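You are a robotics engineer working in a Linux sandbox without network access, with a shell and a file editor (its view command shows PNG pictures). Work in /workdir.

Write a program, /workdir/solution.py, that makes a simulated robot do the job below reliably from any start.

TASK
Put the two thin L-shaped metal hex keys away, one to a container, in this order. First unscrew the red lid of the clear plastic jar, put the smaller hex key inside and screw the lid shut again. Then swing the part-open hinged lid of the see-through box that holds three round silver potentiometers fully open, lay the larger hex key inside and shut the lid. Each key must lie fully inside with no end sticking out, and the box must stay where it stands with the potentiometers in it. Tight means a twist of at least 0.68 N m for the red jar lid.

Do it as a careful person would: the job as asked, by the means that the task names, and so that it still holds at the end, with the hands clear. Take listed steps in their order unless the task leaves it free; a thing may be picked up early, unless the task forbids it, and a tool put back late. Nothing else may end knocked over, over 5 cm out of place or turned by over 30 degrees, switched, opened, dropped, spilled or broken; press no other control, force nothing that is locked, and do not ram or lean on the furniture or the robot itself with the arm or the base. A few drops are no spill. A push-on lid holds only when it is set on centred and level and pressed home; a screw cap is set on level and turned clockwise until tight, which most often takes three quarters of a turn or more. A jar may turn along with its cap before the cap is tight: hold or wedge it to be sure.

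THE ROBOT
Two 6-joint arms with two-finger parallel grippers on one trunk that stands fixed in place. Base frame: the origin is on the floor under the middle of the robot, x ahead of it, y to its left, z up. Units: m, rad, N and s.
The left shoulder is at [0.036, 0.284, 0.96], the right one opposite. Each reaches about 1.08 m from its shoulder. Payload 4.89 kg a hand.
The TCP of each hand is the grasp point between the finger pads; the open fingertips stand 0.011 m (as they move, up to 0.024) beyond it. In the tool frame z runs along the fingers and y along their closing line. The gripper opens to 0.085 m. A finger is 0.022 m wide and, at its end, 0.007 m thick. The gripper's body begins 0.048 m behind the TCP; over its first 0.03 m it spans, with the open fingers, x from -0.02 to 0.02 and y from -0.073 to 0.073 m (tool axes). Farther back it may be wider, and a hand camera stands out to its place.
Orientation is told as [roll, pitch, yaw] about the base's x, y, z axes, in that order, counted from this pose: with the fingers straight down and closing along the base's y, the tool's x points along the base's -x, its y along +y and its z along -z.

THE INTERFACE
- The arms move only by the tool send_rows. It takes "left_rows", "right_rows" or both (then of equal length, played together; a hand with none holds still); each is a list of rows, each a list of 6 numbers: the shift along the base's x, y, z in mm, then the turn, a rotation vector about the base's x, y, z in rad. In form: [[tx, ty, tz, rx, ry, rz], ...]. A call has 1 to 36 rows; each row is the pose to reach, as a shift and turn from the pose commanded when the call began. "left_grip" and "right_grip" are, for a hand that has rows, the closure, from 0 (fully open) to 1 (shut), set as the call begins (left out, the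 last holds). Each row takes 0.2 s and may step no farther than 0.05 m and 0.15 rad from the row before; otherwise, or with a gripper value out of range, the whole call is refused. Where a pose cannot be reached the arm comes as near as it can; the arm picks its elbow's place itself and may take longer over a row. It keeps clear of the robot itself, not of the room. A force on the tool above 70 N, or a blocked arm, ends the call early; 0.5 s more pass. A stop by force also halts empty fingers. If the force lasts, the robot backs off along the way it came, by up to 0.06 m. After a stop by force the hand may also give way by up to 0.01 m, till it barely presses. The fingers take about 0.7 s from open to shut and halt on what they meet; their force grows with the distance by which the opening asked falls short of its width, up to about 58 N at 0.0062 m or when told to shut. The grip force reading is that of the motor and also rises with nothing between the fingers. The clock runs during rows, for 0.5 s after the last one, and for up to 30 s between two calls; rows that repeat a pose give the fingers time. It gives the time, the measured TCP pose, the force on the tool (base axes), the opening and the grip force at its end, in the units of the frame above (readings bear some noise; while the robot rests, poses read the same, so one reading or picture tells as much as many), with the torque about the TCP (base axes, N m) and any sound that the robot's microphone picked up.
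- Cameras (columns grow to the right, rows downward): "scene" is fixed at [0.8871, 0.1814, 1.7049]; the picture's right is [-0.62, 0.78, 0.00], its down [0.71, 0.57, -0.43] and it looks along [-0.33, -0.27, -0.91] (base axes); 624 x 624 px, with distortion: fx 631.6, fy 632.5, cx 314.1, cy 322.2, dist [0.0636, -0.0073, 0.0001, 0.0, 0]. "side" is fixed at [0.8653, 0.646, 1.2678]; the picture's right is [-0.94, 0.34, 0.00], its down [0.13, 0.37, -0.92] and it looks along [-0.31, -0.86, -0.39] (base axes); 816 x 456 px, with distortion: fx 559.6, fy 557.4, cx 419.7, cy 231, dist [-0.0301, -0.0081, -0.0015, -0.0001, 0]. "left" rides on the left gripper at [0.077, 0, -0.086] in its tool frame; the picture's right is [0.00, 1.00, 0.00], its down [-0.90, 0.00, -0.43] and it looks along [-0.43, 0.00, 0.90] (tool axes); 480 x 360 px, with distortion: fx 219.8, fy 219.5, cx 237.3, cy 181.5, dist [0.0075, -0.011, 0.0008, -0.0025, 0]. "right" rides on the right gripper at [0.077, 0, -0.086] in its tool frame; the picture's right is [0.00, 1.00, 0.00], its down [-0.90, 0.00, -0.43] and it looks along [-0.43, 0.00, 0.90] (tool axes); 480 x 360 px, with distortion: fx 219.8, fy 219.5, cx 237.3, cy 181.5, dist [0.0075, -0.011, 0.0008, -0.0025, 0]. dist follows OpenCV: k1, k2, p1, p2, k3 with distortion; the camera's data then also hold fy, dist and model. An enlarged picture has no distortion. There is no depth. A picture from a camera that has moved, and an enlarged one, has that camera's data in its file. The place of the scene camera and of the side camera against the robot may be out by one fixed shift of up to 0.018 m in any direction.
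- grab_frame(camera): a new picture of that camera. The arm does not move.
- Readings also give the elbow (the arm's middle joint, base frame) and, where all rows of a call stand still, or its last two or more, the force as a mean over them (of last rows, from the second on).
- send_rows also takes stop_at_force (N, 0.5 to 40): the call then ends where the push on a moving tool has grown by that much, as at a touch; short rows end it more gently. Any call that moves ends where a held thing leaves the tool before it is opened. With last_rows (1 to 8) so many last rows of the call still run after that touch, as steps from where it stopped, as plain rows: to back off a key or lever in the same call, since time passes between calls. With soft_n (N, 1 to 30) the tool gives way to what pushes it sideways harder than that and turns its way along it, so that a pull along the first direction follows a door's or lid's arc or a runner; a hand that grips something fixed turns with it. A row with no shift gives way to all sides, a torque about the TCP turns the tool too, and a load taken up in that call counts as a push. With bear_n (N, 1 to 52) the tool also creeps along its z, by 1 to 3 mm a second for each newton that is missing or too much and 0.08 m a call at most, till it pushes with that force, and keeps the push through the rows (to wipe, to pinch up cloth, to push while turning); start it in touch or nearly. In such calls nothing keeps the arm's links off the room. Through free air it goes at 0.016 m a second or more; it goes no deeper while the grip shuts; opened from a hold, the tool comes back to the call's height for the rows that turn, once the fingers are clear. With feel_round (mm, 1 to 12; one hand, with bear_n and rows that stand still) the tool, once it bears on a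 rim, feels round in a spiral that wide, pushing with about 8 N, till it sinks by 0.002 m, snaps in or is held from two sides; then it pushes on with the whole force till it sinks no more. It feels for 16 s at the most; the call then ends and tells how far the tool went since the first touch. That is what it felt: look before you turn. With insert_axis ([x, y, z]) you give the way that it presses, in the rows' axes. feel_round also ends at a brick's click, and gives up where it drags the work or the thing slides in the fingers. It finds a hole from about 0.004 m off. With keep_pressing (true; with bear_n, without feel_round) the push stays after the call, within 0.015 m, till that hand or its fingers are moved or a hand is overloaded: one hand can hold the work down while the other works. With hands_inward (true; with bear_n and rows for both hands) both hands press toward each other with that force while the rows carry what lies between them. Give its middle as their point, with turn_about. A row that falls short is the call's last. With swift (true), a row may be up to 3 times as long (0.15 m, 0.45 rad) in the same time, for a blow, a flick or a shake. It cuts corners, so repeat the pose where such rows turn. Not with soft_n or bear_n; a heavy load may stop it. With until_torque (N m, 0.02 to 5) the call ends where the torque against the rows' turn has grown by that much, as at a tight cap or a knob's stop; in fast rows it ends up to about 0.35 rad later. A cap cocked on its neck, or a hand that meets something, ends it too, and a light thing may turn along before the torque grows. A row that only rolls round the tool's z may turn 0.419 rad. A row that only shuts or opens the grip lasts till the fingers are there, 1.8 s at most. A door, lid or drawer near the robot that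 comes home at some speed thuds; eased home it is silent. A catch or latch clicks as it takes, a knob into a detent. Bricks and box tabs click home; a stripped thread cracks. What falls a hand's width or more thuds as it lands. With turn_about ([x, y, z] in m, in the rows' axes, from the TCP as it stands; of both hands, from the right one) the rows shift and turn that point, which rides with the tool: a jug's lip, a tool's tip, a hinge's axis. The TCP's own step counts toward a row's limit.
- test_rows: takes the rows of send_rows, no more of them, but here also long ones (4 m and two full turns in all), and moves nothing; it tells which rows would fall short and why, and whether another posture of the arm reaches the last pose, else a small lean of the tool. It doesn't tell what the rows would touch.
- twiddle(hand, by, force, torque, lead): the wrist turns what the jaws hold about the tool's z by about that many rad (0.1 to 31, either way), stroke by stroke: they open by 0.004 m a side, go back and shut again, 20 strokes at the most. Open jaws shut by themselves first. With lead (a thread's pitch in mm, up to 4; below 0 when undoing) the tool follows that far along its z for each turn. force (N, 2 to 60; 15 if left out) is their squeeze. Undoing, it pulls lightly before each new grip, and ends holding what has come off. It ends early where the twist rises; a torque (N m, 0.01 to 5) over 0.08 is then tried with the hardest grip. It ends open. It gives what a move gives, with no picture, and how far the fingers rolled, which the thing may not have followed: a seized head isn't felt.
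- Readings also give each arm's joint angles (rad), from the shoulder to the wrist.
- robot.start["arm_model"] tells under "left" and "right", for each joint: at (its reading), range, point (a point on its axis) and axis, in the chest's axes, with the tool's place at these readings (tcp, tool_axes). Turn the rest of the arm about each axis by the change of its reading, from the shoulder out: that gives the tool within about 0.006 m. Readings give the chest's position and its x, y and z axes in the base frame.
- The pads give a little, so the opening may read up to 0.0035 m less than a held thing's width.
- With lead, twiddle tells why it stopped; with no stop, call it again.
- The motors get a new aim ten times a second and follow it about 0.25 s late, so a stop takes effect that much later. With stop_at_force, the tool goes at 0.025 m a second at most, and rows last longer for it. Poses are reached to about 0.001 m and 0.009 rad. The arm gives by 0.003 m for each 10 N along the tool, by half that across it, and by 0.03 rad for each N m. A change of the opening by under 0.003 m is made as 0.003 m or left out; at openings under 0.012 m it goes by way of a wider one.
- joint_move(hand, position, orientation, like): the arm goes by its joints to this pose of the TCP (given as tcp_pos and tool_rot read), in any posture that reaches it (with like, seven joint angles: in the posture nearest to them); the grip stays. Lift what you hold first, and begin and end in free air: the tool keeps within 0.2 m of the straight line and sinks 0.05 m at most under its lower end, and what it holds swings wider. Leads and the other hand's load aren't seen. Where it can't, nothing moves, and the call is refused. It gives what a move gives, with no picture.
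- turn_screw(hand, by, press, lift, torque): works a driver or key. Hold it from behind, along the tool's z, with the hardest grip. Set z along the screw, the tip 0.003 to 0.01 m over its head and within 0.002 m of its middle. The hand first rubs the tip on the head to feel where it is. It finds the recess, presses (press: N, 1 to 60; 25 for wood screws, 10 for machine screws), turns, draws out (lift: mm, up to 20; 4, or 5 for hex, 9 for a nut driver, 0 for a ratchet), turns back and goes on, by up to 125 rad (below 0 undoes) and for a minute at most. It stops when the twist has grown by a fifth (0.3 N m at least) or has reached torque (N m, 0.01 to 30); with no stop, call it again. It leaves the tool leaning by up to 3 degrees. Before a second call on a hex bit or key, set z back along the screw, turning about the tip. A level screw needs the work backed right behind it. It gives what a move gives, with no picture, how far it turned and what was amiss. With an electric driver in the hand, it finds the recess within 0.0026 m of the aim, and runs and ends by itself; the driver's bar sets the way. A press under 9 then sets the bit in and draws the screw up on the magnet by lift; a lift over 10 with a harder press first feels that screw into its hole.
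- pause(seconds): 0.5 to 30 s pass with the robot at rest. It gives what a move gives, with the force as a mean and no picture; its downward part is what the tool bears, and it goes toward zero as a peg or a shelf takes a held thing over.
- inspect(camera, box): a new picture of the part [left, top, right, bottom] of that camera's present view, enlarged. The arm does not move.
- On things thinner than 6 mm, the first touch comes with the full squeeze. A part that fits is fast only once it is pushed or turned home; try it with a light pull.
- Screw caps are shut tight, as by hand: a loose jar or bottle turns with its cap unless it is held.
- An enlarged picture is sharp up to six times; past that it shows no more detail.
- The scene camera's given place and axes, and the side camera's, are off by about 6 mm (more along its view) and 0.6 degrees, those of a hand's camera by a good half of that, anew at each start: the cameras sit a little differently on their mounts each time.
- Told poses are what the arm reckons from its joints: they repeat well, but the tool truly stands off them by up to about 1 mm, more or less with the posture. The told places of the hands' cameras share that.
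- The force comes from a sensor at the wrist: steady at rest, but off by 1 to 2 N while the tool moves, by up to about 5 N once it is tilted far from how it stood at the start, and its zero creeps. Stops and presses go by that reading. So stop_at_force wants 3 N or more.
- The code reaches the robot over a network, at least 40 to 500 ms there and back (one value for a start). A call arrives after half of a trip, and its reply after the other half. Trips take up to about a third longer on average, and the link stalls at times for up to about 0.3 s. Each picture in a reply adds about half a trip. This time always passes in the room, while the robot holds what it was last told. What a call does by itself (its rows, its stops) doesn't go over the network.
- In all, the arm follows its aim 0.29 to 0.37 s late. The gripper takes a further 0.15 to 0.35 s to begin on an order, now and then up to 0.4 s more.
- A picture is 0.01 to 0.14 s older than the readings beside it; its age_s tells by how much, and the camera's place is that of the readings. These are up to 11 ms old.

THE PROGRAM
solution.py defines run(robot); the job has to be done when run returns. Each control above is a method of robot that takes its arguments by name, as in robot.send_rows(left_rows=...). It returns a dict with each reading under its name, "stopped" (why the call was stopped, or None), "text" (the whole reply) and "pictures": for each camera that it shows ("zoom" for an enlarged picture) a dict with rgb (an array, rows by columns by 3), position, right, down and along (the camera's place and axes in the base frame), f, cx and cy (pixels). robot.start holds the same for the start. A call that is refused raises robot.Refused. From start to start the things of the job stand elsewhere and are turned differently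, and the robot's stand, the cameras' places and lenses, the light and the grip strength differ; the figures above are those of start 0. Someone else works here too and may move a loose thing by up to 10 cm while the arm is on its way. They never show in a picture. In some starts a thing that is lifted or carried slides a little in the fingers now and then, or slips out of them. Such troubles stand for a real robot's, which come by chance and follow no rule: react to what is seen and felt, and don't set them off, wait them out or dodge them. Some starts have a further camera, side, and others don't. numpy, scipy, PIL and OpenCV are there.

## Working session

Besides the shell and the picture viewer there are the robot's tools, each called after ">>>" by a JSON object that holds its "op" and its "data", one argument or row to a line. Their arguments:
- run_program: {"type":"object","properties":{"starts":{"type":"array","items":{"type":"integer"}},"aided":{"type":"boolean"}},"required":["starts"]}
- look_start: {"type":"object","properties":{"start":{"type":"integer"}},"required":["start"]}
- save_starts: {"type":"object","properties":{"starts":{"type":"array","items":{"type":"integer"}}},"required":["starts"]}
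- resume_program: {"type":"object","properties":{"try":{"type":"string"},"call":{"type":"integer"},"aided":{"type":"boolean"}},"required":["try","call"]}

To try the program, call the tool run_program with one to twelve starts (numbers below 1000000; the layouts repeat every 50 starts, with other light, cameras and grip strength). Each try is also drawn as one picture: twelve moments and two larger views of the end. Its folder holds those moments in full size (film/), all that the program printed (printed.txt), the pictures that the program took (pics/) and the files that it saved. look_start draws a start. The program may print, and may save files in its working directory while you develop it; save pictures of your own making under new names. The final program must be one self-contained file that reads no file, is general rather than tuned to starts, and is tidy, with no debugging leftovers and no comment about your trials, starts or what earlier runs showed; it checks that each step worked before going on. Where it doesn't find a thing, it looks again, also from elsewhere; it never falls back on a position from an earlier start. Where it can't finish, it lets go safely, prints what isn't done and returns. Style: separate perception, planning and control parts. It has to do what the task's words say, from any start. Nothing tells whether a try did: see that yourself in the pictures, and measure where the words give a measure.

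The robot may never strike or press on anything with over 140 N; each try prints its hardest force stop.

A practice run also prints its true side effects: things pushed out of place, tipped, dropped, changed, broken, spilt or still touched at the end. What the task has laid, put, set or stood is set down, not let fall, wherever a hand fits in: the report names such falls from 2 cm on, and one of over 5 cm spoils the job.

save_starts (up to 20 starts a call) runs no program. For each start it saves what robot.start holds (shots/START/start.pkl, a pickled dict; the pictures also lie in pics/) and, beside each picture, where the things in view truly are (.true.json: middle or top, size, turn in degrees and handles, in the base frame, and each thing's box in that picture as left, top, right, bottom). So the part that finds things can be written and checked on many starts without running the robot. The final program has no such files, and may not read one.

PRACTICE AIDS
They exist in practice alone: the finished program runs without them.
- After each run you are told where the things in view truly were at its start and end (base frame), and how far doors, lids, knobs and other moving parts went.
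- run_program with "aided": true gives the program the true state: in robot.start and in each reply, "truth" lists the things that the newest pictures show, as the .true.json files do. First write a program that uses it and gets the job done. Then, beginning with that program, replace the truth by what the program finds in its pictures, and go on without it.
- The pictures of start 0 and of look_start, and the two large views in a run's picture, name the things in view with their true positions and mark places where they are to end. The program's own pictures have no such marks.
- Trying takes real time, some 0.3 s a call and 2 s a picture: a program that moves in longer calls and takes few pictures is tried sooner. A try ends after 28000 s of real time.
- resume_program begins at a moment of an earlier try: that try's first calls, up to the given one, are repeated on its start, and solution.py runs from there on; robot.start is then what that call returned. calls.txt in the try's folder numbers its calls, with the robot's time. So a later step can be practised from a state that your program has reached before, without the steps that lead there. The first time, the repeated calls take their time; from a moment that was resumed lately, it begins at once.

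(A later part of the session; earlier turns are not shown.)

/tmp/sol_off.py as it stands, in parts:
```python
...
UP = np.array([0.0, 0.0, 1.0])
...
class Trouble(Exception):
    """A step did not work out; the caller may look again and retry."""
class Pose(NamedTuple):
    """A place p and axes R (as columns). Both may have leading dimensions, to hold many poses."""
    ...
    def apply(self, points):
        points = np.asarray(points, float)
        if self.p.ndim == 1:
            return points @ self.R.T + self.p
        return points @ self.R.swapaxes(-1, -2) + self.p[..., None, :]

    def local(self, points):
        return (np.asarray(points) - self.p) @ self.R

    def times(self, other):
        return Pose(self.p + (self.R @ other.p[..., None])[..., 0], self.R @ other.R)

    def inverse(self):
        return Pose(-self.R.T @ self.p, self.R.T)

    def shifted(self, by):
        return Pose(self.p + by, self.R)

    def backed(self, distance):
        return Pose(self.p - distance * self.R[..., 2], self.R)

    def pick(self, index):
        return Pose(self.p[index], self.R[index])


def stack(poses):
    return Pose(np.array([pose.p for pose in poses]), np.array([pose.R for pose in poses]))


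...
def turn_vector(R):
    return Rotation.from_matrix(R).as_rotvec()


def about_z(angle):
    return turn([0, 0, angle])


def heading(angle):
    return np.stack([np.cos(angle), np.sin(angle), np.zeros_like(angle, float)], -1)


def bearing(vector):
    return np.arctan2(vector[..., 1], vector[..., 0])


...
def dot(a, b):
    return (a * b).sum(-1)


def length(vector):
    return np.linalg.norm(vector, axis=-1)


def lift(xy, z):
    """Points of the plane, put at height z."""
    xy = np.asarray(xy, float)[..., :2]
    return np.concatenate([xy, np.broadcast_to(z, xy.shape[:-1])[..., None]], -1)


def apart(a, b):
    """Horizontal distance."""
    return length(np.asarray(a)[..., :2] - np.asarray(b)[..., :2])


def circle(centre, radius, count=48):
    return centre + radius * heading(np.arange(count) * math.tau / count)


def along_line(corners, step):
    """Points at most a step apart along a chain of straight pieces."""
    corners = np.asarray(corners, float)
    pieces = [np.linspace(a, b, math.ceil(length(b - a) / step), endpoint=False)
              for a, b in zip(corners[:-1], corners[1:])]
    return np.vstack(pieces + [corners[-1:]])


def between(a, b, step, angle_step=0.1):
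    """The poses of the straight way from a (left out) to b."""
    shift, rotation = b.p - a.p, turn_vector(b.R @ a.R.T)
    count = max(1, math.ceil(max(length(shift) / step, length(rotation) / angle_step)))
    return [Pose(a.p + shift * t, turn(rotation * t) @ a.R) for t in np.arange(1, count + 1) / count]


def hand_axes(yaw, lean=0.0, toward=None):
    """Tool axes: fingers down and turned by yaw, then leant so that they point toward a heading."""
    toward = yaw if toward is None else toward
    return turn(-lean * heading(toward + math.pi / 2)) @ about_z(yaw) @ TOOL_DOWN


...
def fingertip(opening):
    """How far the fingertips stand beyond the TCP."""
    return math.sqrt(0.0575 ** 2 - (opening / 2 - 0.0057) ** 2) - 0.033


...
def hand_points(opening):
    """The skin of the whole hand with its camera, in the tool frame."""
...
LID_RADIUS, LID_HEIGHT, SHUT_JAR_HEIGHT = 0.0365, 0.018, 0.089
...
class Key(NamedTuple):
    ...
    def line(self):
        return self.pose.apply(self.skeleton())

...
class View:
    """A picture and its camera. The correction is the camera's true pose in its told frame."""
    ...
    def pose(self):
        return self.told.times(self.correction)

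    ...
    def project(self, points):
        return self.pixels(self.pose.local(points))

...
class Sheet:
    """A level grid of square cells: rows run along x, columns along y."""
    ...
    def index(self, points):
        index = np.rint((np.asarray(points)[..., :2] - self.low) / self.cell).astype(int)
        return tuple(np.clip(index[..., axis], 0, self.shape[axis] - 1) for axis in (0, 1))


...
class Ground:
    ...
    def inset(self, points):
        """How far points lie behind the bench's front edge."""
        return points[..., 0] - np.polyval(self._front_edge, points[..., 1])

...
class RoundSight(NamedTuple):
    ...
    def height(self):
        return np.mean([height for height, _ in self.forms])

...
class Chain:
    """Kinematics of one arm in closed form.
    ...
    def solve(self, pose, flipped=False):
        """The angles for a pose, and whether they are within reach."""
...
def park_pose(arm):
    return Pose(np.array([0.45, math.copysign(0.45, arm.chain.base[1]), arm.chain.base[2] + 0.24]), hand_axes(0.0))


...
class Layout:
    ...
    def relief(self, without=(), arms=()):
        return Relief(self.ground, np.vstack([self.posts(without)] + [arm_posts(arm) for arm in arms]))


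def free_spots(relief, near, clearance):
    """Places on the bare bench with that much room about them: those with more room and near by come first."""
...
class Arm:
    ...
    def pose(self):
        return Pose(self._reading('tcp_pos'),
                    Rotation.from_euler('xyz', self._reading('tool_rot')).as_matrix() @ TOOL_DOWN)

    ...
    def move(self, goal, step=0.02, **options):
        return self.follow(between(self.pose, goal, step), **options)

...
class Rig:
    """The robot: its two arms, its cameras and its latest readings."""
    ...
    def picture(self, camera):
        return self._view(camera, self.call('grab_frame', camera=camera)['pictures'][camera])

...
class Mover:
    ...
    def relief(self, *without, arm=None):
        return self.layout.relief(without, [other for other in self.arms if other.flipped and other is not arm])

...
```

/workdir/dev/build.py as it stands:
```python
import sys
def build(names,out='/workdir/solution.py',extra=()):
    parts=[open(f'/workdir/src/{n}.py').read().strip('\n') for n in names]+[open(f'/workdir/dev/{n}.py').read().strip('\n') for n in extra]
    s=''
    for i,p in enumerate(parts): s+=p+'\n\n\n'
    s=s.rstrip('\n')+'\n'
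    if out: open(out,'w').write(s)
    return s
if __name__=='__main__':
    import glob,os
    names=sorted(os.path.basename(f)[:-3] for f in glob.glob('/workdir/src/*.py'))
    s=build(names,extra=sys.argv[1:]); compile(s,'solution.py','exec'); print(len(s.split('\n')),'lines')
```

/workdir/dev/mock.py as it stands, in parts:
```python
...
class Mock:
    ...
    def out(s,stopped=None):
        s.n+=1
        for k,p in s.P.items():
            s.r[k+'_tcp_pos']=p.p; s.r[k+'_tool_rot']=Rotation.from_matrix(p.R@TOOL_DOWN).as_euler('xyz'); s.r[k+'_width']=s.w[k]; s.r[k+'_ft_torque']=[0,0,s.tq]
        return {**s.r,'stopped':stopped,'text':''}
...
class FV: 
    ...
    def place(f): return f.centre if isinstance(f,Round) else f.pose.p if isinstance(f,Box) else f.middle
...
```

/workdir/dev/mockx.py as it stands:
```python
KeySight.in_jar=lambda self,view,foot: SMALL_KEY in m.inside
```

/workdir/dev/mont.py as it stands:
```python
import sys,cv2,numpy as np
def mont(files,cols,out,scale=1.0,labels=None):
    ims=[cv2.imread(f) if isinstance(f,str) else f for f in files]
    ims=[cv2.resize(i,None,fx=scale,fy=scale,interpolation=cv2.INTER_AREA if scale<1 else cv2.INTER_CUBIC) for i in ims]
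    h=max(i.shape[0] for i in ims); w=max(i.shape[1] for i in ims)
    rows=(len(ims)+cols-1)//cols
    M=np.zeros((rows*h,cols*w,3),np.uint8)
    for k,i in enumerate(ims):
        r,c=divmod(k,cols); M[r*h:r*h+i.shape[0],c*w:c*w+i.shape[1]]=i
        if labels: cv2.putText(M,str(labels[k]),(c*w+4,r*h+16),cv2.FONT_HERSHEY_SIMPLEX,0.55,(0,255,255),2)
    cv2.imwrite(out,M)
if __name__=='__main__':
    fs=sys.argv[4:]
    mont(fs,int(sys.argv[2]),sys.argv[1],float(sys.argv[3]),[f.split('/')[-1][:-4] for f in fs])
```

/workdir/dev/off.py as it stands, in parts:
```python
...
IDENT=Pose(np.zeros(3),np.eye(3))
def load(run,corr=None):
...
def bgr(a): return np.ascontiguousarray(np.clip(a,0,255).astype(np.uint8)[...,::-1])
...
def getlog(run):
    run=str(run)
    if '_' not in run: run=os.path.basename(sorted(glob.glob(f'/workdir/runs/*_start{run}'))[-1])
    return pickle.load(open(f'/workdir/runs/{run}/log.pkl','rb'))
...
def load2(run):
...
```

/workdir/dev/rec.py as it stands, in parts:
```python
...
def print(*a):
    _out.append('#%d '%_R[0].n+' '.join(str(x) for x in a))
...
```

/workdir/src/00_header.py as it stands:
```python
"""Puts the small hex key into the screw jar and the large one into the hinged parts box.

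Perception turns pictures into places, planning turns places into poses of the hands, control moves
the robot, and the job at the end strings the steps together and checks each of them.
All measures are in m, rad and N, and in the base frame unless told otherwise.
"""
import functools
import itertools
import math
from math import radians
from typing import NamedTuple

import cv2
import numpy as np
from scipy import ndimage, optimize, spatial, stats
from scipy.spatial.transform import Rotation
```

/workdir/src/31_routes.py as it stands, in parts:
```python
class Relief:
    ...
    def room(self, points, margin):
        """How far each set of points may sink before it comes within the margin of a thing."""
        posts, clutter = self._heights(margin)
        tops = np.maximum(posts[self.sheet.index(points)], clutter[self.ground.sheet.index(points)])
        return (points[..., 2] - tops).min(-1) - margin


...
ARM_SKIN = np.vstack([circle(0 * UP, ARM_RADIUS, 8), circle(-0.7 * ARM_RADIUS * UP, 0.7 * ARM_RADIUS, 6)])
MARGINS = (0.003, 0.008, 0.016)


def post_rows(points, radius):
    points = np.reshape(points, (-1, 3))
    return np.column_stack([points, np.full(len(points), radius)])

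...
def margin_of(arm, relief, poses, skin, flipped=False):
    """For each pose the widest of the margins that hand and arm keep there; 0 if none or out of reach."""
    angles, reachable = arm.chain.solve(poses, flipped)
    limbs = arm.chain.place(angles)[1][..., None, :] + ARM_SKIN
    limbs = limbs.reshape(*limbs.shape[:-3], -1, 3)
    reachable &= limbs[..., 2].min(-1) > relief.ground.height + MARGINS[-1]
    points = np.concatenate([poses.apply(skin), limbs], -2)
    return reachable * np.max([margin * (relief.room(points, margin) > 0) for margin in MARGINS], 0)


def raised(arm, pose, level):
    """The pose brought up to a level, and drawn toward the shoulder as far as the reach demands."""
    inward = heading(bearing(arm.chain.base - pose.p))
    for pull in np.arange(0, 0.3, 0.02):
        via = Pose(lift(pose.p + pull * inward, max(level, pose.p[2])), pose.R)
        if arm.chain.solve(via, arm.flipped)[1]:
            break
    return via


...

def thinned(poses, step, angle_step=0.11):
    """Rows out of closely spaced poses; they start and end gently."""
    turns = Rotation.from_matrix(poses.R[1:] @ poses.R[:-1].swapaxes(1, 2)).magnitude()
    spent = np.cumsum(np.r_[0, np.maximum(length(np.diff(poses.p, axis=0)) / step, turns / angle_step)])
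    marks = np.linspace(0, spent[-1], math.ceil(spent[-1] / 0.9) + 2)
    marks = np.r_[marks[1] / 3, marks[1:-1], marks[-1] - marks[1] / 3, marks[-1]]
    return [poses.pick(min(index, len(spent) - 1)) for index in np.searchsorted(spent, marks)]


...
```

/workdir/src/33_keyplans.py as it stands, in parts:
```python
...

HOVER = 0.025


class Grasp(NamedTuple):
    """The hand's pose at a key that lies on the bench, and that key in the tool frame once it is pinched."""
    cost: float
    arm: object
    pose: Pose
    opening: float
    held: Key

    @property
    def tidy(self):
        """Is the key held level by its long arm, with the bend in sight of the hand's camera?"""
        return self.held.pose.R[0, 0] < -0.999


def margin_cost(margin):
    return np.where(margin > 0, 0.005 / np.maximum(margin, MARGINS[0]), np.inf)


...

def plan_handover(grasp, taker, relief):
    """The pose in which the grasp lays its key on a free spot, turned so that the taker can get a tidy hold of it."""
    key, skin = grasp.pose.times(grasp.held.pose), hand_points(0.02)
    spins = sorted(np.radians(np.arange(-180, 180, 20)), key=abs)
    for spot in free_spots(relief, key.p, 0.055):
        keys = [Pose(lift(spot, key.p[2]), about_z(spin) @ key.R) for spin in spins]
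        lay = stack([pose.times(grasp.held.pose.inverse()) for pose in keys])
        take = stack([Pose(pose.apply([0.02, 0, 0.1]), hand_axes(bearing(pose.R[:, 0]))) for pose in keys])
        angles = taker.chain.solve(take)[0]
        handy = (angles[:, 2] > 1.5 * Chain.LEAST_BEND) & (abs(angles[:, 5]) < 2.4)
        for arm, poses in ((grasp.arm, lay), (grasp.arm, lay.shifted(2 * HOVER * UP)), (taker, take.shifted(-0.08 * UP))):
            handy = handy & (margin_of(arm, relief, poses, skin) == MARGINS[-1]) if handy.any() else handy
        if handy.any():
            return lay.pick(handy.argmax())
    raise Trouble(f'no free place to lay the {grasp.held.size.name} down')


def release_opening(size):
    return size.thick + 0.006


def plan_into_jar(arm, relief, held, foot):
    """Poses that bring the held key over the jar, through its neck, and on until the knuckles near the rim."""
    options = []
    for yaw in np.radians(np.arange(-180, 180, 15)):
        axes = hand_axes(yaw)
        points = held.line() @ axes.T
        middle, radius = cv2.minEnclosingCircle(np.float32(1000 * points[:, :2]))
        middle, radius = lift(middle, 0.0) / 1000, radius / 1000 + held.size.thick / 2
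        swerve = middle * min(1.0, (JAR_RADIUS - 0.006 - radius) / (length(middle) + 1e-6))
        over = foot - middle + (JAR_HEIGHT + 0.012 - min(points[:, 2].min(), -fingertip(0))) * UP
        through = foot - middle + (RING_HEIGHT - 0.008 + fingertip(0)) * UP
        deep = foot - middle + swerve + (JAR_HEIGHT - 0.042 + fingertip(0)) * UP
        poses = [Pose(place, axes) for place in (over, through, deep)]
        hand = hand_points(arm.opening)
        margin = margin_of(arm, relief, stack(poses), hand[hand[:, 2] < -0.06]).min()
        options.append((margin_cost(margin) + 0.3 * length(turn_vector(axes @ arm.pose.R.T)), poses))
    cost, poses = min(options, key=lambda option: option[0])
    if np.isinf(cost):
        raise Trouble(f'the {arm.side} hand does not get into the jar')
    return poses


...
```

View /tmp/m.png

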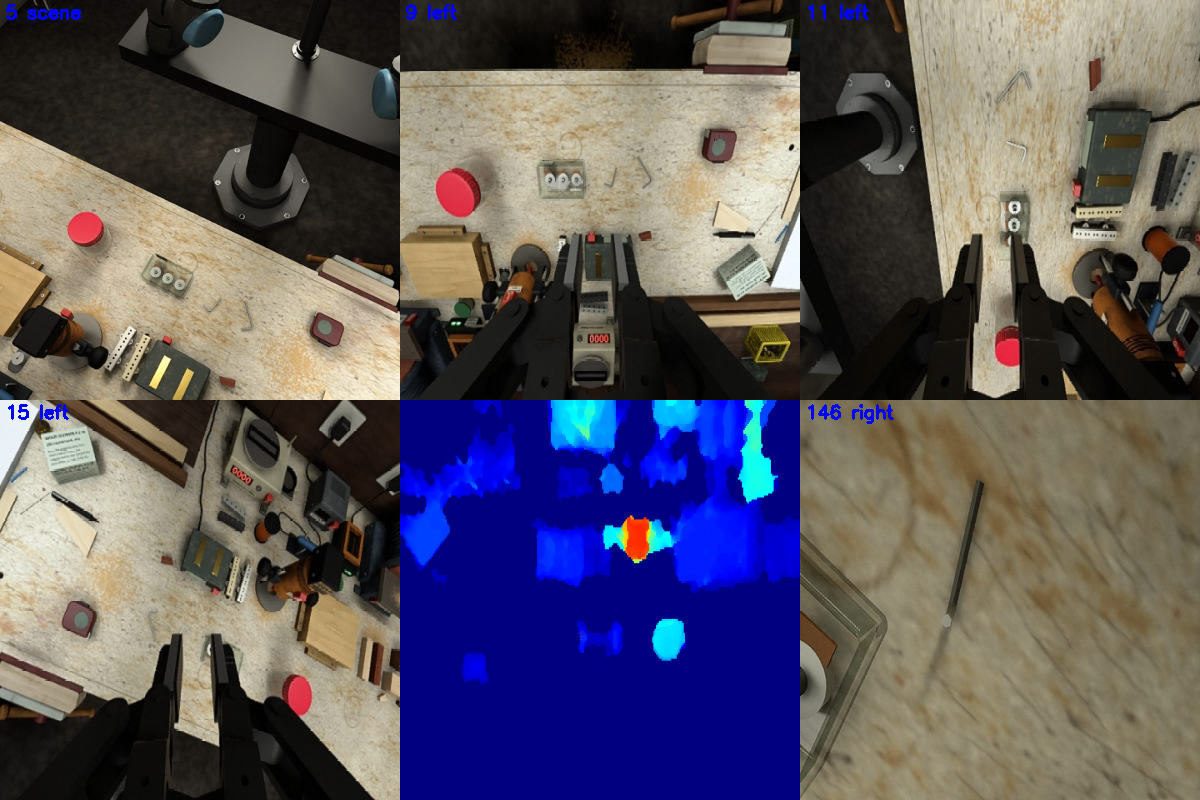

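```bash
cd /workdir && cat > /tmp/a.py <<'E'
exec(open('dev/off.py').read())
V,L=load2('020_start4')
print(V['side'].told.p, V['scene'].told.p)
log,ex=getlog('020_start4')
for i in (179,180,181,182,183,184,215,216,217,218,219,250,251):
    s=log[i]['state']; print(i,np.round(s['left_tcp_pos'],3),np.round(s['left_force']),s['left_joint angles'],s['left_elbow'],(s['stopped'] or '')[:75])
import json
im=cv2.imread('runs/020_start4/film.png'); print(im.shape)
cv2.imwrite('/tmp/m.png',im[600:])
E
python /tmp/a.py
```

```text
[ 0.1594 -0.5203  1.2318] [0.9074 0.1383 1.7188]
179 [0.703 0.452 1.154] [-1.  1. -1.] [-0.26, 0.337, 0.0, 1.143, 1.477, 1.569, -0.288] [0.1979, 0.4491, 1.361] stopped in row 12 (left hand): the arm was blocked (hand on something outsi
180 [0.691 0.453 1.155] [-1.  0. -2.] [-0.267, 0.307, 0.0, 1.178, 1.477, 1.569, -0.297] [0.186, 0.447, 1.3651] stopped in row 3 (left hand): the arm was blocked; the commanded pose is no
181 [0.671 0.455 1.158] [ 0. -1. -0.] [-0.279, 0.267, 0.0, 1.222, 1.466, 1.567, -0.311] [0.1689, 0.4441, 1.37] stopped in row 4 (left hand): the arm was blocked (hand on something outsid
182 [0.657 0.457 1.16 ] [-1. -0. -0.] [-0.288, 0.244, 0.0, 1.241, 1.443, 1.567, -0.319] [0.16, 0.4422, 1.3719] stopped in row 3 (left hand): the arm was blocked (hand on something outsid
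183 [0.643 0.458 1.163] [-0. -0.  0.] [-0.298, 0.211, 0.0, 1.271, 1.435, 1.567, -0.33] [0.147, 0.44, 1.3759] stopped in row 4 (left hand): the arm was blocked; the commanded pose is no
184 [0.45 0.45 1.2 ] [-0.  0.  0.] [-0.428, -0.281, 0.0, 1.663, 1.381, 1.569, -0.433] [-0.044, 0.365, 1.3679] 
215 [0.709 0.452 1.154] [-2. -1. -2.] [-0.258, 0.351, 0.0, 1.126, 1.475, 1.567, -0.283] [0.203, 0.451, 1.3588] stopped in row 12 (left hand): the arm was blocked; the commanded pose is n
216 [0.69  0.454 1.155] [-1. -0. -2.] [-0.271, 0.305, 0.0, 1.18, 1.475, 1.566, -0.295] [0.1851, 0.447, 1.3649] stopped in row 4 (left hand): the arm was blocked (hand on something outsid
217 [0.673 0.455 1.157] [ 0. -0. -0.] [-0.279, 0.272, 0.0, 1.216, 1.463, 1.566, -0.305] [0.1721, 0.445, 1.369] stopped in row 4 (left hand): the arm was blocked; the commanded pose is no
218 [0.646 0.457 1.162] [-0. -0. -0.] [-0.297, 0.216, 0.0, 1.269, 1.442, 1.566, -0.323] [0.1489, 0.4399, 1.3749] stopped in row 4 (left hand): the arm was blocked; the commanded pose is no
219 [0.45  0.45  1.201] [ 0. -0.  0.] [-0.426, -0.283, 0.0, 1.663, 1.388, 1.573, -0.431] [-0.0449, 0.3638, 1.3682] 
250 [0.702 0.453 1.154] [1. 0. 3.] [-0.262, 0.335, 0.0, 1.145, 1.473, 1.571, -0.291] [0.1969, 0.4489, 1.3611] stopped in row 12 (left hand): the arm was blocked; the commanded pose is n
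251 [0.68  0.455 1.156] [-1. -0. -1.] [-0.272, 0.295, 0.0, 1.189, 1.452, 1.571, -0.304] [0.1813, 0.447, 1.3672] stopped in row 4 (left hand): the arm was blocked; the commanded pose is no
(1000, 1280, 3)
```

View /tmp/m.png

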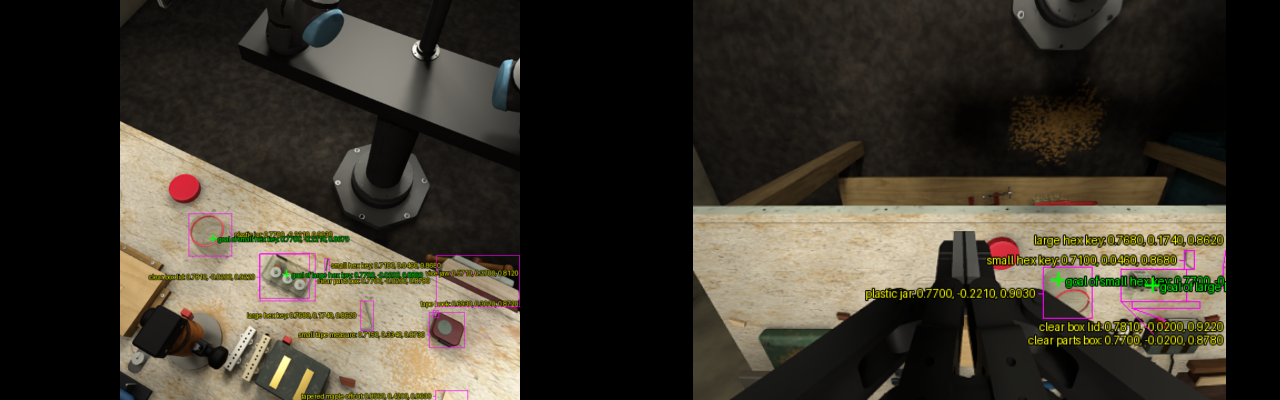

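```bash
cd /workdir && cat > /tmp/a.py <<'E'
exec(open('dev/off.py').read())
import json
ims=[]
for d in sorted(glob.glob('shots/*/start.pkl')):
    s=pickle.load(open(d,'rb'))
    if 'side' not in s['pictures']: continue
    v=View('side',s['pictures']['side'],IDENT)
    P=np.array([[0.68,0.46,1.5],[0.68,0.46,1.3]]); px=v.project(P); loc=v.pose.local(P)
    if (loc[:,2]>0.2).all() and (px[0]>0).all() and (px[0]<v.size).all():
        im=bgr(v.rgb)
        for p in px: cv2.circle(im,tuple(int(x) for x in p),5,(0,0,255),1)
        ims.append((px[0,1]/v.size[1],d,im))
    else: ims.append((px[0,1]/v.size[1]-5,d,None))
ims.sort(key=lambda x:-x[0]); print([(round(a,2),d) for a,d,_ in ims[:5]])
V,L=load2('020_start4'); v=V['side']; print(v.project(np.array([[0.68,0.46,1.5],[0.68,0.46,1.3]])),v.size)
cv2.imwrite('/tmp/m.png',np.clip(bgr(v.rgb)*1.6,0,255).astype(np.uint8))
E
python /tmp/a.py
```

```text
[(np.float64(0.01), 'shots/32/start.pkl'), (np.float64(-5.08), 'shots/30/start.pkl'), (np.float64(-5.08), 'shots/12/start.pkl'), (np.float64(-5.11), 'shots/46/start.pkl'), (np.float64(-5.12), 'shots/53/start.pkl')]
[[ 191.7261 -111.5869]
 [ 202.4398   20.9836]] [816 456]
```

View /tmp/m.png

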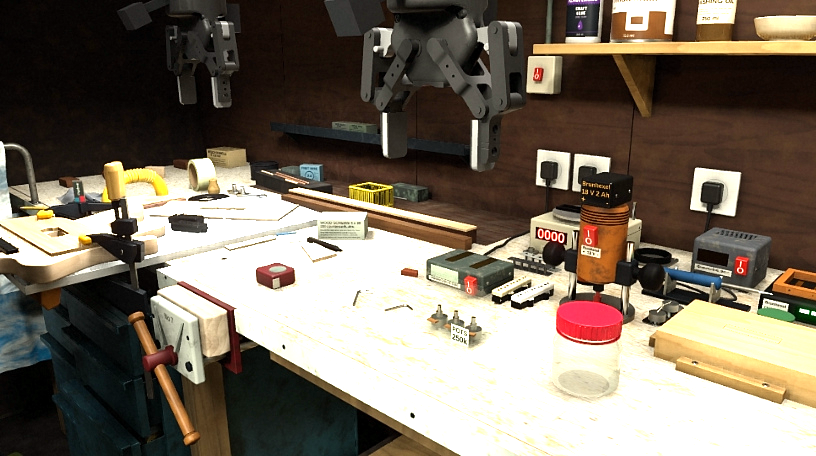

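```bash
cd /workdir && cat > dev/exp3.py <<'E'
def _run(robot):
    rig=Rig(robot)
    for side,ys in (('left',(0.2,0.4)),('right',(-0.2,-0.3))):
        arm=rig.arms[side]
        for y in ys:
            arm.move(Pose(np.array([0.55,y,1.25]),hand_axes(0.0,radians(80))),0.03); rig.picture(side)
        arm.move(park_pose(arm),0.03)
E
python dev/build.py rec exp3
```

```text
1962 lines
```

>>> {"op": "run_program", "data": {
  "starts": [4],
  "aided": false
}}

```text
start 4: the program ran to its end; ended at 22 s after 10 calls; force stops 0; side effects: none; picture: runs/021_start4/film.png
truly, at the start (base frame, m): plastic jar middle [0.77, -0.22, 0.903], turned -90.0 degrees; small hex key middle [0.777, 0.095, 0.862], turned 19.0 degrees; clear box lid middle [0.781, -0.02, 0.922], turned to 49.7 degrees (shut 0.0, open 120.0); large hex key middle [0.768, 0.174, 0.862], turned 73.0 degrees; clear parts box middle [0.77, -0.02, 0.878], turned -90.0 degrees; red jar lid middle [0.77, -0.22, 0.94], turned -90.0 degrees; tape hook middle [0.693, 0.302, 0.872], slid to -0.0 (shut 0.0, open 0.045); small tape measure middle [0.715, 0.334, 0.873], turned -90.0 degrees; long clamp handle middle [0.553, 0.577, 1.015], turned to -100.0 degrees (shut -540.0, open 1440.0); vice jaw middle [0.571, 0.37, 0.812], slid to -0.0 (shut 0.0, open 0.1); long clamp head middle [0.561, 0.57, 0.947], slid to 0.0 (shut -0.04, open 0.039); potentiometer shaft middle [0.773, -0.05, 0.887], turned to -0.0 degrees (shut 0.0, open 300.0); volume potentiometer middle [0.77, -0.051, 0.873], turned -74.0 degrees; potentiometer shaft middle [0.773, -0.019, 0.887], turned to 0.0 degrees (shut 0.0, open 300.0); volume potentiometer middle [0.77, -0.02, 0.873], turned -82.0 degrees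; long clamp jaw middle [0.546, 0.58, 0.911], slid to -0.0005 (shut -0.003, open 0.008)
truly, at the end (base frame, m): plastic jar middle [0.77, -0.22, 0.903], turned -90.0 degrees; small hex key middle [0.777, 0.095, 0.862], turned 19.0 degrees; clear box lid middle [0.781, -0.02, 0.922], turned to 49.7 degrees (shut 0.0, open 120.0); large hex key middle [0.768, 0.174, 0.862], turned 73.0 degrees; clear parts box middle [0.77, -0.02, 0.878], turned -90.0 degrees; long clamp handle middle [0.553, 0.577, 1.015], turned to -100.0 degrees (shut -540.0, open 1440.0); long clamp head middle [0.561, 0.57, 0.947], slid to 0.0 (shut -0.04, open 0.039); long clamp jaw middle [0.546, 0.58, 0.911], slid to -0.0005 (shut -0.003, open 0.008); long bass pickup middle [0.398, 0.766, 0.929], turned -90.0 degrees; vice jaw middle [0.571, 0.37, 0.812], slid to -0.0 (shut 0.0, open 0.1); long bar clamp middle [0.536, 0.594, 0.8], turned -90.0 degrees; oak routing template middle [0.497, 0.768, 0.912], turned -90.0 degrees; bass guitar body middle [0.505, 0.729, 0.893], turned -90.0 degrees; tape hook middle [0.693, 0.302, 0.872], slid to -0.0 (shut 0.0, open 0.045); small tape measure middle [0.715, 0.334, 0.873], turned -90.0 degrees
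truly, parts that move: clear box lid turns from 0 (shut) to 120 (open) degrees: 49.7 at the start, 49.7 to 49.7 on the way, 49.7 at the end; tape hook slides from 0 (shut) to 45 (open) mm: -0 at the start, -0 to -0 on the way, -0 at the end; long clamp handle turns from -540 (shut) to 1440 (open) degrees: -100 at the start, -100 to -100 on the way, -100 at the end; vice jaw slides from 0 (shut) to 100 (open) mm: -0 at the start, -0 to -0 on the way, -0 at the end; long clamp head slides from -40 (shut) to 39 (open) mm: 0 at the start, 0 to 0 on the way, 0 at the end; potentiometer shaft turns from 0 (shut) to 300 (open) degrees: -0 at the start, -0 to -0 on the way, -0 at the end; potentiometer shaft turns from 0 (shut) to 300 (open) degrees: 0 at the start, 0 to 0 on the way, 0 at the end; long clamp jaw slides from -3 (shut) to 8 (open) mm: -0.5 at the start, -0.5 to -0.5 on the way, -0.5 at the end
```

```bash
cd /workdir && cat > /tmp/a.py <<'E'
exec(open('dev/off.py').read())
V,L=load2('021_start4')
ks=[k for k in V if isinstance(k,int)]
ims=[np.uint8(255*(bgr(V[k].rgb)/255.)**0.55) for k in ks]
for k in ks: print(k,V[k].pose.p,V[k].pose.R[:,2])
cv2.imwrite('/tmp/m.png',np.vstack([np.hstack(ims[:2]),np.hstack(ims[2:])]))
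E
python /tmp/a.py
```

```text
2 [0.4512 0.2012 1.1892] [ 0.9638 -0.0043  0.2668]
4 [0.452  0.3993 1.1889] [0.9634 0.0036 0.2682]
7 [ 0.4516 -0.1999  1.1892] [0.9643 0.0042 0.2648]
9 [ 0.4523 -0.2999  1.1891] [ 0.9643 -0.0038  0.2646]
```

View /tmp/m.png

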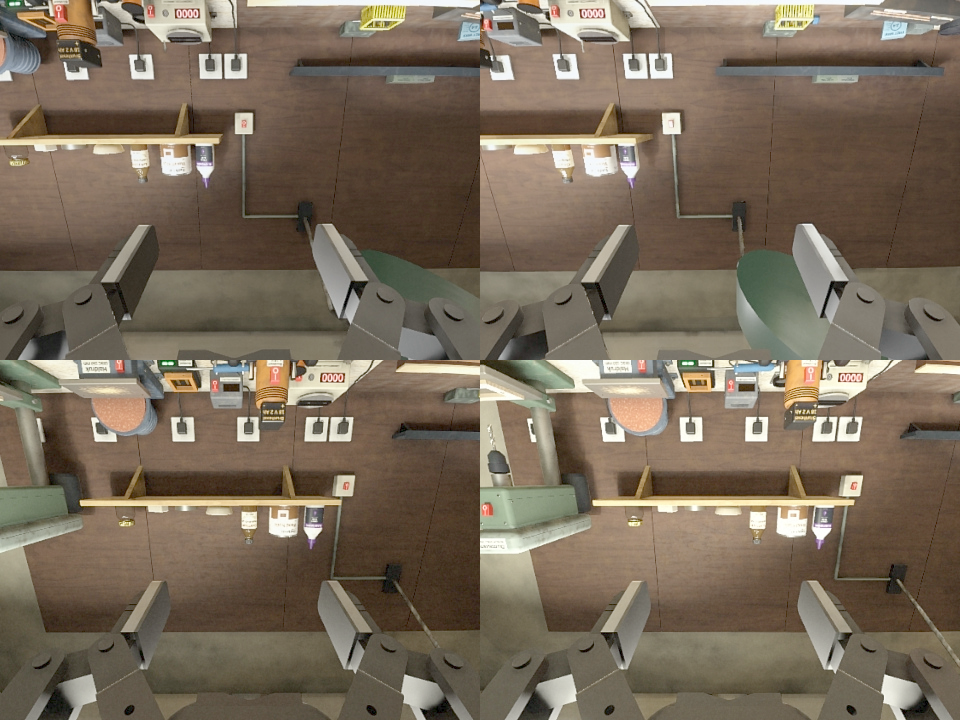

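```bash
cd /workdir && python dev/tr.py 018_start2 86 102 | cut -c1-150; python dev/tr.py 020_start7 96 129 | grep "J(\|PIC\| go \|/go" | cut -c1-150
```

```text
86 achieve/jar_is_open/loose_lid/glance PIC right
87 achieve/small_key_is_stowed/jar/_face/go r9 [850.3,-161.6,1078.9] y18 w85.3
88 achieve/small_key_is_stowed/jar/glance PIC right
89 achieve/stow_small_key/take_key/key/_face/go r9 [763.0,-215.0,971.3] y34 w85.3 J(740,-149,903,-90.0,0)
90 achieve/stow_small_key/take_key/key/glance PIC right
91 achieve/stow_small_key/take_key/set_opening r1 [763.1,-215.0,971.4] y34 w20.3
92 achieve/stow_small_key/take_key/go r17 [714.6,-255.6,934.6] y-35 w20.3
93 achieve/stow_small_key/take_key/glance PIC right
94 achieve/stow_small_key/take_key r3 [715.5,-255.2,909.3] y-35 w20.3
95 achieve/stow_small_key/take_key/pinch r4 [714.8,-255.7,891.1] y-35 w20.3
96 hieve/stow_small_key/take_key/pinch/touch_down r8 [714.7,-255.7,885.0] y-35 w20.3 STOP stopped in row 5 (right hand): the force
97 achieve/stow_small_key/take_key/pinch r2 [714.7,-255.7,885.0] y-35 w20.3
98 ieve/stow_small_key/take_key/pinch/set_opening r1 [714.6,-255.9,885.2] y-35 w3.5 s(715,-248,862,178.0,0)
99 achieve/stow_small_key/take_key/pinch r6 [715.0,-256.6,910.2] y-35 w3.5 s(716,-249,887,178.0,0)
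100 achieve/stow_small_key/go r15 [815.3,-177.6,982.5] y-30 w3.5 s(815,-170,959,-177.0,1)
101 achieve/stow_small_key/glance PIC right
102 achieve/recover/free_hand/lay_key_aside/go r17 [775.5,-217.0,1003.9] y-51 w0.0 STOP stopped in row 6 (right hand): the held  [heard: thud] L(811,-
100 go r13 [700.4,-288.8,956.7] y167 w0.0 STOP stopped in row 4 (right hand): the held  s(670,-325,862,-21.0,0)
101 take_key/key/_face/go r24 [751.0,-283.9,968.4] y43 w0.0
102 take_key/key/_face/go r8 [763.0,-282.5,970.7] y11 w0.0
103 take_key/key/glance PIC right
105 take_key/key/_places/_scene_views PIC scene
106 take_key/key/_places/_scene_views PIC scene
107 take_key/key/_places/_scene_views PIC scene
108 take_key/key/_places/_scene_views PIC scene
109 take_key/key/_face/go r19 [686.6,-265.6,971.8] y78 w0.0
110 take_key/key/glance PIC right
112 take_key/go r13 [671.8,-318.0,932.8] y126 w20.0
113 take_key/glance PIC right
120 go r13 [752.9,-348.6,911.3] y135 w3.6 s(751,-355,889,-12.0,1)
128 go r18 [727.9,-131.3,926.9] y106 w3.2 F[-5,-2,40] J(782,-124,903,-140.0,1) s(729,-154,913,-41.0,4)
129 recover/free_hand/lay_key_aside/go r19 [736.8,-251.0,887.5] y46 w3.2 J(783,-124,903,-141.0,0) s(717,-261,873,-101.0,4)
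```

```bash
cd /workdir && cp -r src /tmp/src_v1 && python - <<'E'
import re
def sub(path,old,new,count=1):
    s=open(path).read(); assert old in s,(path,old[:60]); open(path,'w').write(s.replace(old,new,count))

sub('src/00_header.py','from scipy import ndimage, optimize, spatial, stats\n','from scipy import ndimage, optimize, sparse, spatial, stats\n')

# ---- routes
p='src/31_routes.py'
sub(p,'''MARGINS = (0.003, 0.008, 0.016)
''','''MARGINS = (0.003, 0.008, 0.016)
HOVER, TOP_LEVEL = 0.025, 0.24

# What hangs high over the sides of the bench is not surveyed, so there the arms keep under this height.
HEADROOM, MIDDLE_HALF_WIDTH = 0.55, 0.3
''')
sub(p,'''    reachable &= limbs[..., 2].min(-1) > relief.ground.height + MARGINS[-1]
''','''    over_bench = limbs[..., 2] - relief.ground.height
    at_the_side = (abs(limbs[..., 1]) > MIDDLE_HALF_WIDTH) & (relief.ground.inset(limbs) > -0.05)
    reachable &= ((over_bench > MARGINS[-1]) & ~(at_the_side & (over_bench > HEADROOM))).all(-1)
''')
s=open(p).read()
a=s.index('def raised('); b=s.index('def thinned(')
s=s[:a]+'''def at_level(arm, pose, level):
    """The pose brought to a level, and drawn toward the shoulder as far as the reach demands."""
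    inward = heading(bearing(arm.chain.base - pose.p))
    for pull in np.arange(0, 0.3, 0.02):
        via = Pose(lift(pose.p + pull * inward, level), pose.R)
        if arm.chain.solve(via, arm.flipped)[1]:
            break
    return via


def sweep(arm, *corners):
    """Closely spaced poses of the way on which the joints turn evenly from the present pose through the corners."""
    return arm.chain.place(along_line(arm.chain.solve(stack([arm.pose, *corners]), arm.flipped)[0], 0.012))[0]


def plan_route(arm, relief, goal):
    """The rows of a free way for the empty hand; unless the goal is near, it leads well above all."""
    bench, start, skin = relief.ground.height, arm.pose, hand_points(arm.opening)
    rises = (0.0, 0.1, 0.14, 0.18, TOP_LEVEL)[0 if apart(start.p, goal.p) < 0.1 else 2:]
    for margin, rise in itertools.product(MARGINS[::-1], rises):
        vias = [at_level(arm, end, np.clip(end.p[2], bench + rise, bench + TOP_LEVEL)) for end in (start, goal)]
        poses = sweep(arm, *vias, goal)
        from_start, from_goal = length(poses.p - start.p), length(poses.p - goal.p)
        needed = np.where(np.minimum(from_start, from_goal) < 0.025, MARGINS[0], margin) * (from_start > 0.01)
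        above_bench = poses.apply(skin)[..., 2].min(-1) - bench > needed - 0.002
        if (above_bench & (margin_of(arm, relief, poses, skin, arm.flipped) >= needed)).all():
            return thinned(poses, 0.04)
    raise Trouble(f'no free way for the {arm.side} arm to {goal.p.round(3)}')


def cheapest_path(places, costs, step):
    """The way from the first of the places to the second, by steps that cost their length times their ends' costs."""
    near, far = spatial.KDTree(places).query_pairs(step, output_type='ndarray').T
    tolls = (length(places[near] - places[far]) + 1e-6) * (costs[near] + costs[far])
    _, before = sparse.csgraph.dijkstra(sparse.coo_array((tolls, (near, far)), shape=(len(places),) * 2),
                                        directed=False, indices=1, return_predecessors=True)
    path = [0]
    while before[path[-1]] >= 0:
        path.append(before[path[-1]])
    return places[path] if path[-1] == 1 else None


def plan_carry(arm, relief, goal):
    """The rows of a way that keeps a load low and off the bench's edge, so that it comes to no harm if it slips out."""
    ground, start, turns = relief.ground, arm.pose, sweep(arm, goal).R
    skin = np.vstack([hand_points(arm.opening), arm.load])
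    ends = np.array([start.p[:2], goal.p[:2] + 1e-5])

    def lowest_poses(places):
        """The hand as low as it may go at each place, turned as far as its way has come, and the cost of being there."""
        share = apart(places, ends[0]) / (apart(places, ends[0]) + apart(places, ends[1]))
        axes = turns[np.rint((1 - np.cos(math.pi * share)) / 2 * (len(turns) - 1)).astype(int)]
        points = Pose(lift(places, 0.0), axes).apply(skin)
        floor = ground.height + 0.02 - points[..., 2].min(-1)
        heights = np.array([np.maximum(floor, -relief.room(points, margin)) for margin in MARGINS])
        costs = 100 * (heights - floor) + 0.015 / np.array(MARGINS)[:, None]
        poses = Pose(lift(places, np.choose(costs.argmin(0), heights)), axes)
        costs = costs.min(0) + 12 * np.exp(-ground.inset(places) / 0.03)
        return poses, np.where(margin_of(arm, relief, poses, skin[:0]) > 0, costs, np.inf)

    grid = Sheet(ends.min(0) - 0.14, ends.max(0) + 0.14, 0.01).points(0.0).reshape(-1, 3)[:, :2]
    places = np.vstack([ends, grid[ground.inset(grid) > 0]])
    path = cheapest_path(places, lowest_poses(places)[1], 0.015)
    if path is None:
        raise Trouble(f'no free way for the {arm.side} hand and its load to {goal.p.round(3)}')
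    poses = lowest_poses(along_line(path, length(np.diff(path, axis=0)).sum() / 300))[0]
    way, heights = np.r_[0, np.cumsum(apart(poses.p[1:], poses.p[:-1]))], poses.p[:, 2]
    heights[[0, -1]] = np.maximum(heights[[0, -1]], [start.p[2], goal.p[2]])
    poses.p[:, 2] = (heights - 2 * abs(way - way[:, None])).max(1)
    up, down = between(start, poses.pick(0), 0.002), between(poses.pick(-1), goal, 0.002)
    return thinned(stack([start, *up, *map(poses.pick, range(len(way))), *down]), 0.014)


'''+s[b:]
open(p,'w').write(s)

# ---- key plans
p='src/33_keyplans.py'
sub(p,'''HOVER = 0.025


class Grasp(NamedTuple):
    """The hand's pose at a key that lies on the bench, and that key in the tool frame once it is pinched."""
    cost: float
    arm: object
    pose: Pose
    opening: float
    held: Key

    @property
    def tidy(self):
        """Is the key held level by its long arm, with the bend in sight of the hand's camera?"""
        return self.held.pose.R[0, 0] < -0.999
''','''class Grasp(NamedTuple):
    """The hand's pose at a key that lies still, and that key in the tool frame once it is pinched."""
    cost: float
    arm: object
    pose: Pose
    opening: float
    held: Key
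''')
s=open(p).read()
a=s.index('def plan_handover('); b=s.index('def release_opening(')
s=s[:a]+'''def plan_handover(arm, held, taker, relief):
    """The pose in which the arm lays the held key on a free spot, turned so that the taker can get at it."""
    skin, now = hand_points(0.02), arm.pose.times(held.pose)
    spins = bearing(now.R[:, 0]) + np.radians(sorted(range(-180, 180, 20), key=abs))
    keys = stack([Pose(np.zeros(3), about_z(spin)) for spin in spins])
    lay = keys.times(held.pose.inverse())
    lay = lay.shifted(-lay.apply(np.vstack([skin, held.line()]))[0, :, 2].min() * UP)
    take = Pose(0.02 * heading(spins) + fingertip(0) * UP, np.array([hand_axes(spin) for spin in spins]))
    for spot in free_spots(relief, now.p, 0.055):
        angles = taker.chain.solve(take.shifted(spot + 0.08 * UP))[0]
        handy = (angles[:, 2] > 1.5 * Chain.LEAST_BEND) & (abs(angles[:, 5]) < 2.4)
        for hand, poses in ((arm, lay), (arm, lay.shifted(2 * HOVER * UP)), (taker, take)):
            if handy.any():
                handy &= margin_of(hand, relief, poses.shifted(spot), skin) == MARGINS[-1]
        if handy.any():
            return lay.pick(handy.argmax()).shifted(spot)
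    raise Trouble(f'no free place to lay the {held.size.name} down')


def plan_regrip(arm, held, relief, lid):
    """(pose, grasp): the pose that lays the key on the lid with its long arm sticking out, and a deep grasp of that end.

    Fingers that stand on the bench get hold of a key by their very tips; beside the lid they can reach past it.
    """
    size, opening, options = held.size, 0.016, []
    for way, lean, flip in itertools.product(np.radians(np.arange(-180, 180, 15)), np.radians([40, 32]), (0, math.pi)):
        key = Pose(lid + 0.015 * heading(way) + size.thick / 2 * UP, about_z(way))
        axes = hand_axes(way + flip, lean, way + math.pi)
        end, edge = key.apply([size.long, 0, 0]), lid + LID_RADIUS * heading(way)
        outward, fingers = axes[:, 0] * np.sign(dot(axes[:, 0], heading(way))), axes[:, 2]
        pose = Pose(end - 0.007 * outward, axes).backed(fingertip(size.thick) + 0.0015 - dot(edge - end, fingers))
        lay = key.times(held.pose.inverse())
        poses = stack([lay, lay.shifted(HOVER * UP), pose, pose.backed(HOVER), pose.shifted(HOVER * UP)])
        cost = (margin_cost(margin_of(arm, relief, poses, hand_points(opening)).min()) - 3 * lean
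                + 0.2 * (length(turn_vector(lay.R @ arm.pose.R.T)) + length(turn_vector(axes @ lay.R.T)))
                + 4 * math.exp(-relief.ground.inset(end) / 0.04))
        options.append((lay, Grasp(cost, arm, pose, opening, held._replace(pose=pose.inverse().times(key)))))
    lay, grasp = min(options, key=lambda option: option[1].cost)
    if np.isinf(grasp.cost):
        raise Trouble(f'the {arm.side} hand finds no room at the jar lid')
    return lay, grasp


'''+s[b:]
s=s.replace('''JAR_HEIGHT + 0.012 - min(points''','''JAR_HEIGHT + 0.016 - min(points''')
open(p,'w').write(s)
E
sed -n '/^def plan_into_jar/,/^def plan_into_box/p' src/33_keyplans.py | head -5; cat dev/mock.py | head -120
```

```text
def plan_into_jar(arm, relief, held, foot):
    """Poses that bring the held key over the jar, through its neck, and on until the knuckles near the rim."""
    options = []
    for yaw in np.radians(np.arange(-180, 180, 15)):
        axes = hand_axes(yaw)
# kinematic stand-in for the robot and the sights: tests planners and control flow offline
exec(open('/workdir/dev/world.py').read())
import traceback
class Mock:
    class Refused(Exception): pass
    def __init__(s,n):
        rig,s.T=world(n); s.start=rig.robot.start; s.r={k:v for k,v in s.start.items() if k!='pictures'}
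        s.P={k:a.pose for k,a in rig.arms.items()}; s.chain={k:a.chain for k,a in rig.arms.items()}; s.w={'left':0.085,'right':0.085}; s.held={'left':None,'right':None}
        T=s.T; T.lid=T.jar+SHUT_JAR_HEIGHT*UP; s.turned=4.7; s.n=0; s.tq=0; s.inside={}
    def out(s,stopped=None):
        s.n+=1
        for k,p in s.P.items():
            s.r[k+'_tcp_pos']=p.p; s.r[k+'_tool_rot']=Rotation.from_matrix(p.R@TOOL_DOWN).as_euler('xyz'); s.r[k+'_width']=s.w[k]; s.r[k+'_ft_torque']=[0,0,s.tq]
        return {**s.r,'stopped':stopped,'text':''}
    def joint_move(s,hand,position,orientation,like):
        s.P[hand]=Pose(np.array(position),Rotation.from_euler('xyz',orientation).as_matrix()@TOOL_DOWN); return s.out()
    def send_rows(s,**kw):
        k='left' if 'left_rows' in kw else 'right'; rows=np.array(kw[k+'_rows']); T=s.T; p0=s.P[k]; stopped=None
        assert 1<=len(rows)<=36,len(rows)
        R=[turn(r[3:]) for r in np.vstack([np.zeros(6),rows])]
        assert length(np.diff(np.vstack([np.zeros(3),rows[:,:3]]),axis=0)).max()<=50
        for a,b in zip(R,R[1:]):
            v=turn_vector(b@a.T); assert length(v)<=0.15 or (length(np.cross(v,p0.R[:,2]))<0.003 and length(v)<0.419),v
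        if k+'_grip' in kw:
            w=(1-kw[k+'_grip'])*0.085; h=s.held[k]
            if w>s.w[k] and h:
                s.held[k]=None; s.tq=0
                if isinstance(h,tuple) and isinstance(h[0],KeySize):
                    key=T.keys[h[0]]
                    if key.middle[2]>0.872: s.inside[h[0]]=key; T.keys.pop(h[0])
            elif w<s.w[k]:
                if p0.R[2,2]>-0.5 and apart(p0.p,T.jar)<0.008: w=0.0796; s.held[k]='jar'
                elif length(p0.p-T.lid)<0.008: w=0.073; s.held[k]=('lid',T.lid-p0.p)
                elif w==0:
                    for size,key in T.keys.items():
                        if length(key.line()-p0.apply([0,0,0.023])).min()<0.012:
                            ways=[key.pose.R@heading(a) for a in(0.,KEY_BEND)]; sk=min((wrap(2*(bearing(p0.R[:,0])-bearing(x)))/2 for x in ways),key=abs)
                            c=key.line()[abs(p0.local(key.line())[:,1]).argmin()]
                            kp=Pose(c+about_z(sk)@(key.pose.p-c),about_z(sk)@key.pose.R)
                            w=size.thick; s.held[k]=(size,p0.inverse().times(kp))
            s.w[k]=w
        h=s.held[k]
        for r in rows:
            p=Pose(p0.p+r[:3]/1000,turn(r[3:])@p0.R)
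            if 'stop_at_force' in kw:
                low=p.apply(hand_points(s.w[k]))[:,2].min(); floor=0.86
                if h and h[0]=='lid': low=p.p[2]+h[1][2]-LID_HEIGHT; floor=0.86+(0.0735 if apart(p.p,T.jar)<0.01 else 0)
                elif apart(p.p,T.box.pose.p)<0.04 and not h: floor=0.898
                if low<floor and r[2]<0: p=p.shifted((floor-low)*UP); stopped='touch'
            if h and h[0]=='lid' and apart(p.p,T.jar)<0.01 and p.p[2]<0.96:
                d=-turn_vector(p.R@s.P[k].R.T)[2]; s.turned=max(0,s.turned+d); s.tq=max(0,(s.turned-4.7)*20)*(d>=0)
                if 'until_torque' in kw and s.tq>0.5: stopped='tight'; s.turned=4.72
            s.P[k]=p
            if stopped: break
        if h and h[0]=='lid': T.lid=p.p+h[1]
        elif isinstance(h,tuple): T.keys[h[0]]=T.keys[h[0]]._replace(pose=p.times(h[1]))
        return s.out(stopped)
class FV: 
    def __init__(s,*a): pass
PF=Job.push_flap
def patch(m):
    T=m.T; g=globals()
    def sv(rig):
        for arm in rig.arms.values():
            arm.set_opening(0.02)
            for pose in [park_pose(arm)]+survey_poses(arm)+[park_pose(arm)]: arm.follow(thinned(sweep(arm,pose),0.04))
        return T.ground
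    g['survey']=sv; Rig.close_up=lambda *a:None
    def truth(sight):
        if sight is JAR: return Round(T.lid,True) if T.jar_covered else Round(T.jar+RING_HEIGHT*UP,False)
        if sight is LOOSE_LID: return None if T.jar_covered else Round(T.lid,True)
        if sight is BOX: return T.box
        return T.keys.get(sight.size)
    def place(f): return f.centre if isinstance(f,Round) else f.pose.p if isinstance(f,Box) else f.middle
    def spots(self,sight,views): f=truth(sight); return [] if f is None else [lift(place(f),0.86)]
    def glance(self,arm,sight,p): f=truth(sight); return f if f is not None and apart(place(f),p)<0.025 else None
    def pf(self,arm,poses):
        PF(self,arm,poses); T.box=T.box._replace(angle=FLAP_OPEN if poses[-1].p[0]>poses[0].p[0] else 0.0)
    Job.push_flap=pf
    Lookout._spots=spots; Lookout.glance=glance
    if os.path.exists('/workdir/dev/mockx.py'): exec(open('/workdir/dev/mockx.py').read(),{**g,'m':m})
import builtins
if __name__=='__main__':
  for n in (map(int,sys.argv[1:]) if sys.argv[1:] else range(50)):
    m=Mock(n); patch(m); t=time.time(); lines=[]
    print=lambda *a: lines.append(' '.join(map(str,a)))
    try: run(m); res=''
    except Exception as e: res=traceback.format_exc()[-500:] if not isinstance(e,Trouble) else 'TROUBLE %s in %s'%(e,[f.name for f in traceback.extract_tb(e.__traceback__)][2:])
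    builtins.print(n,m.n,'calls %.0fs'%(time.time()-t),len(m.inside),'%.0f'%math.degrees(m.T.box.angle),res,[l for l in lines if 'rouble' in l or 'not done' in l.lower()] or '')
```

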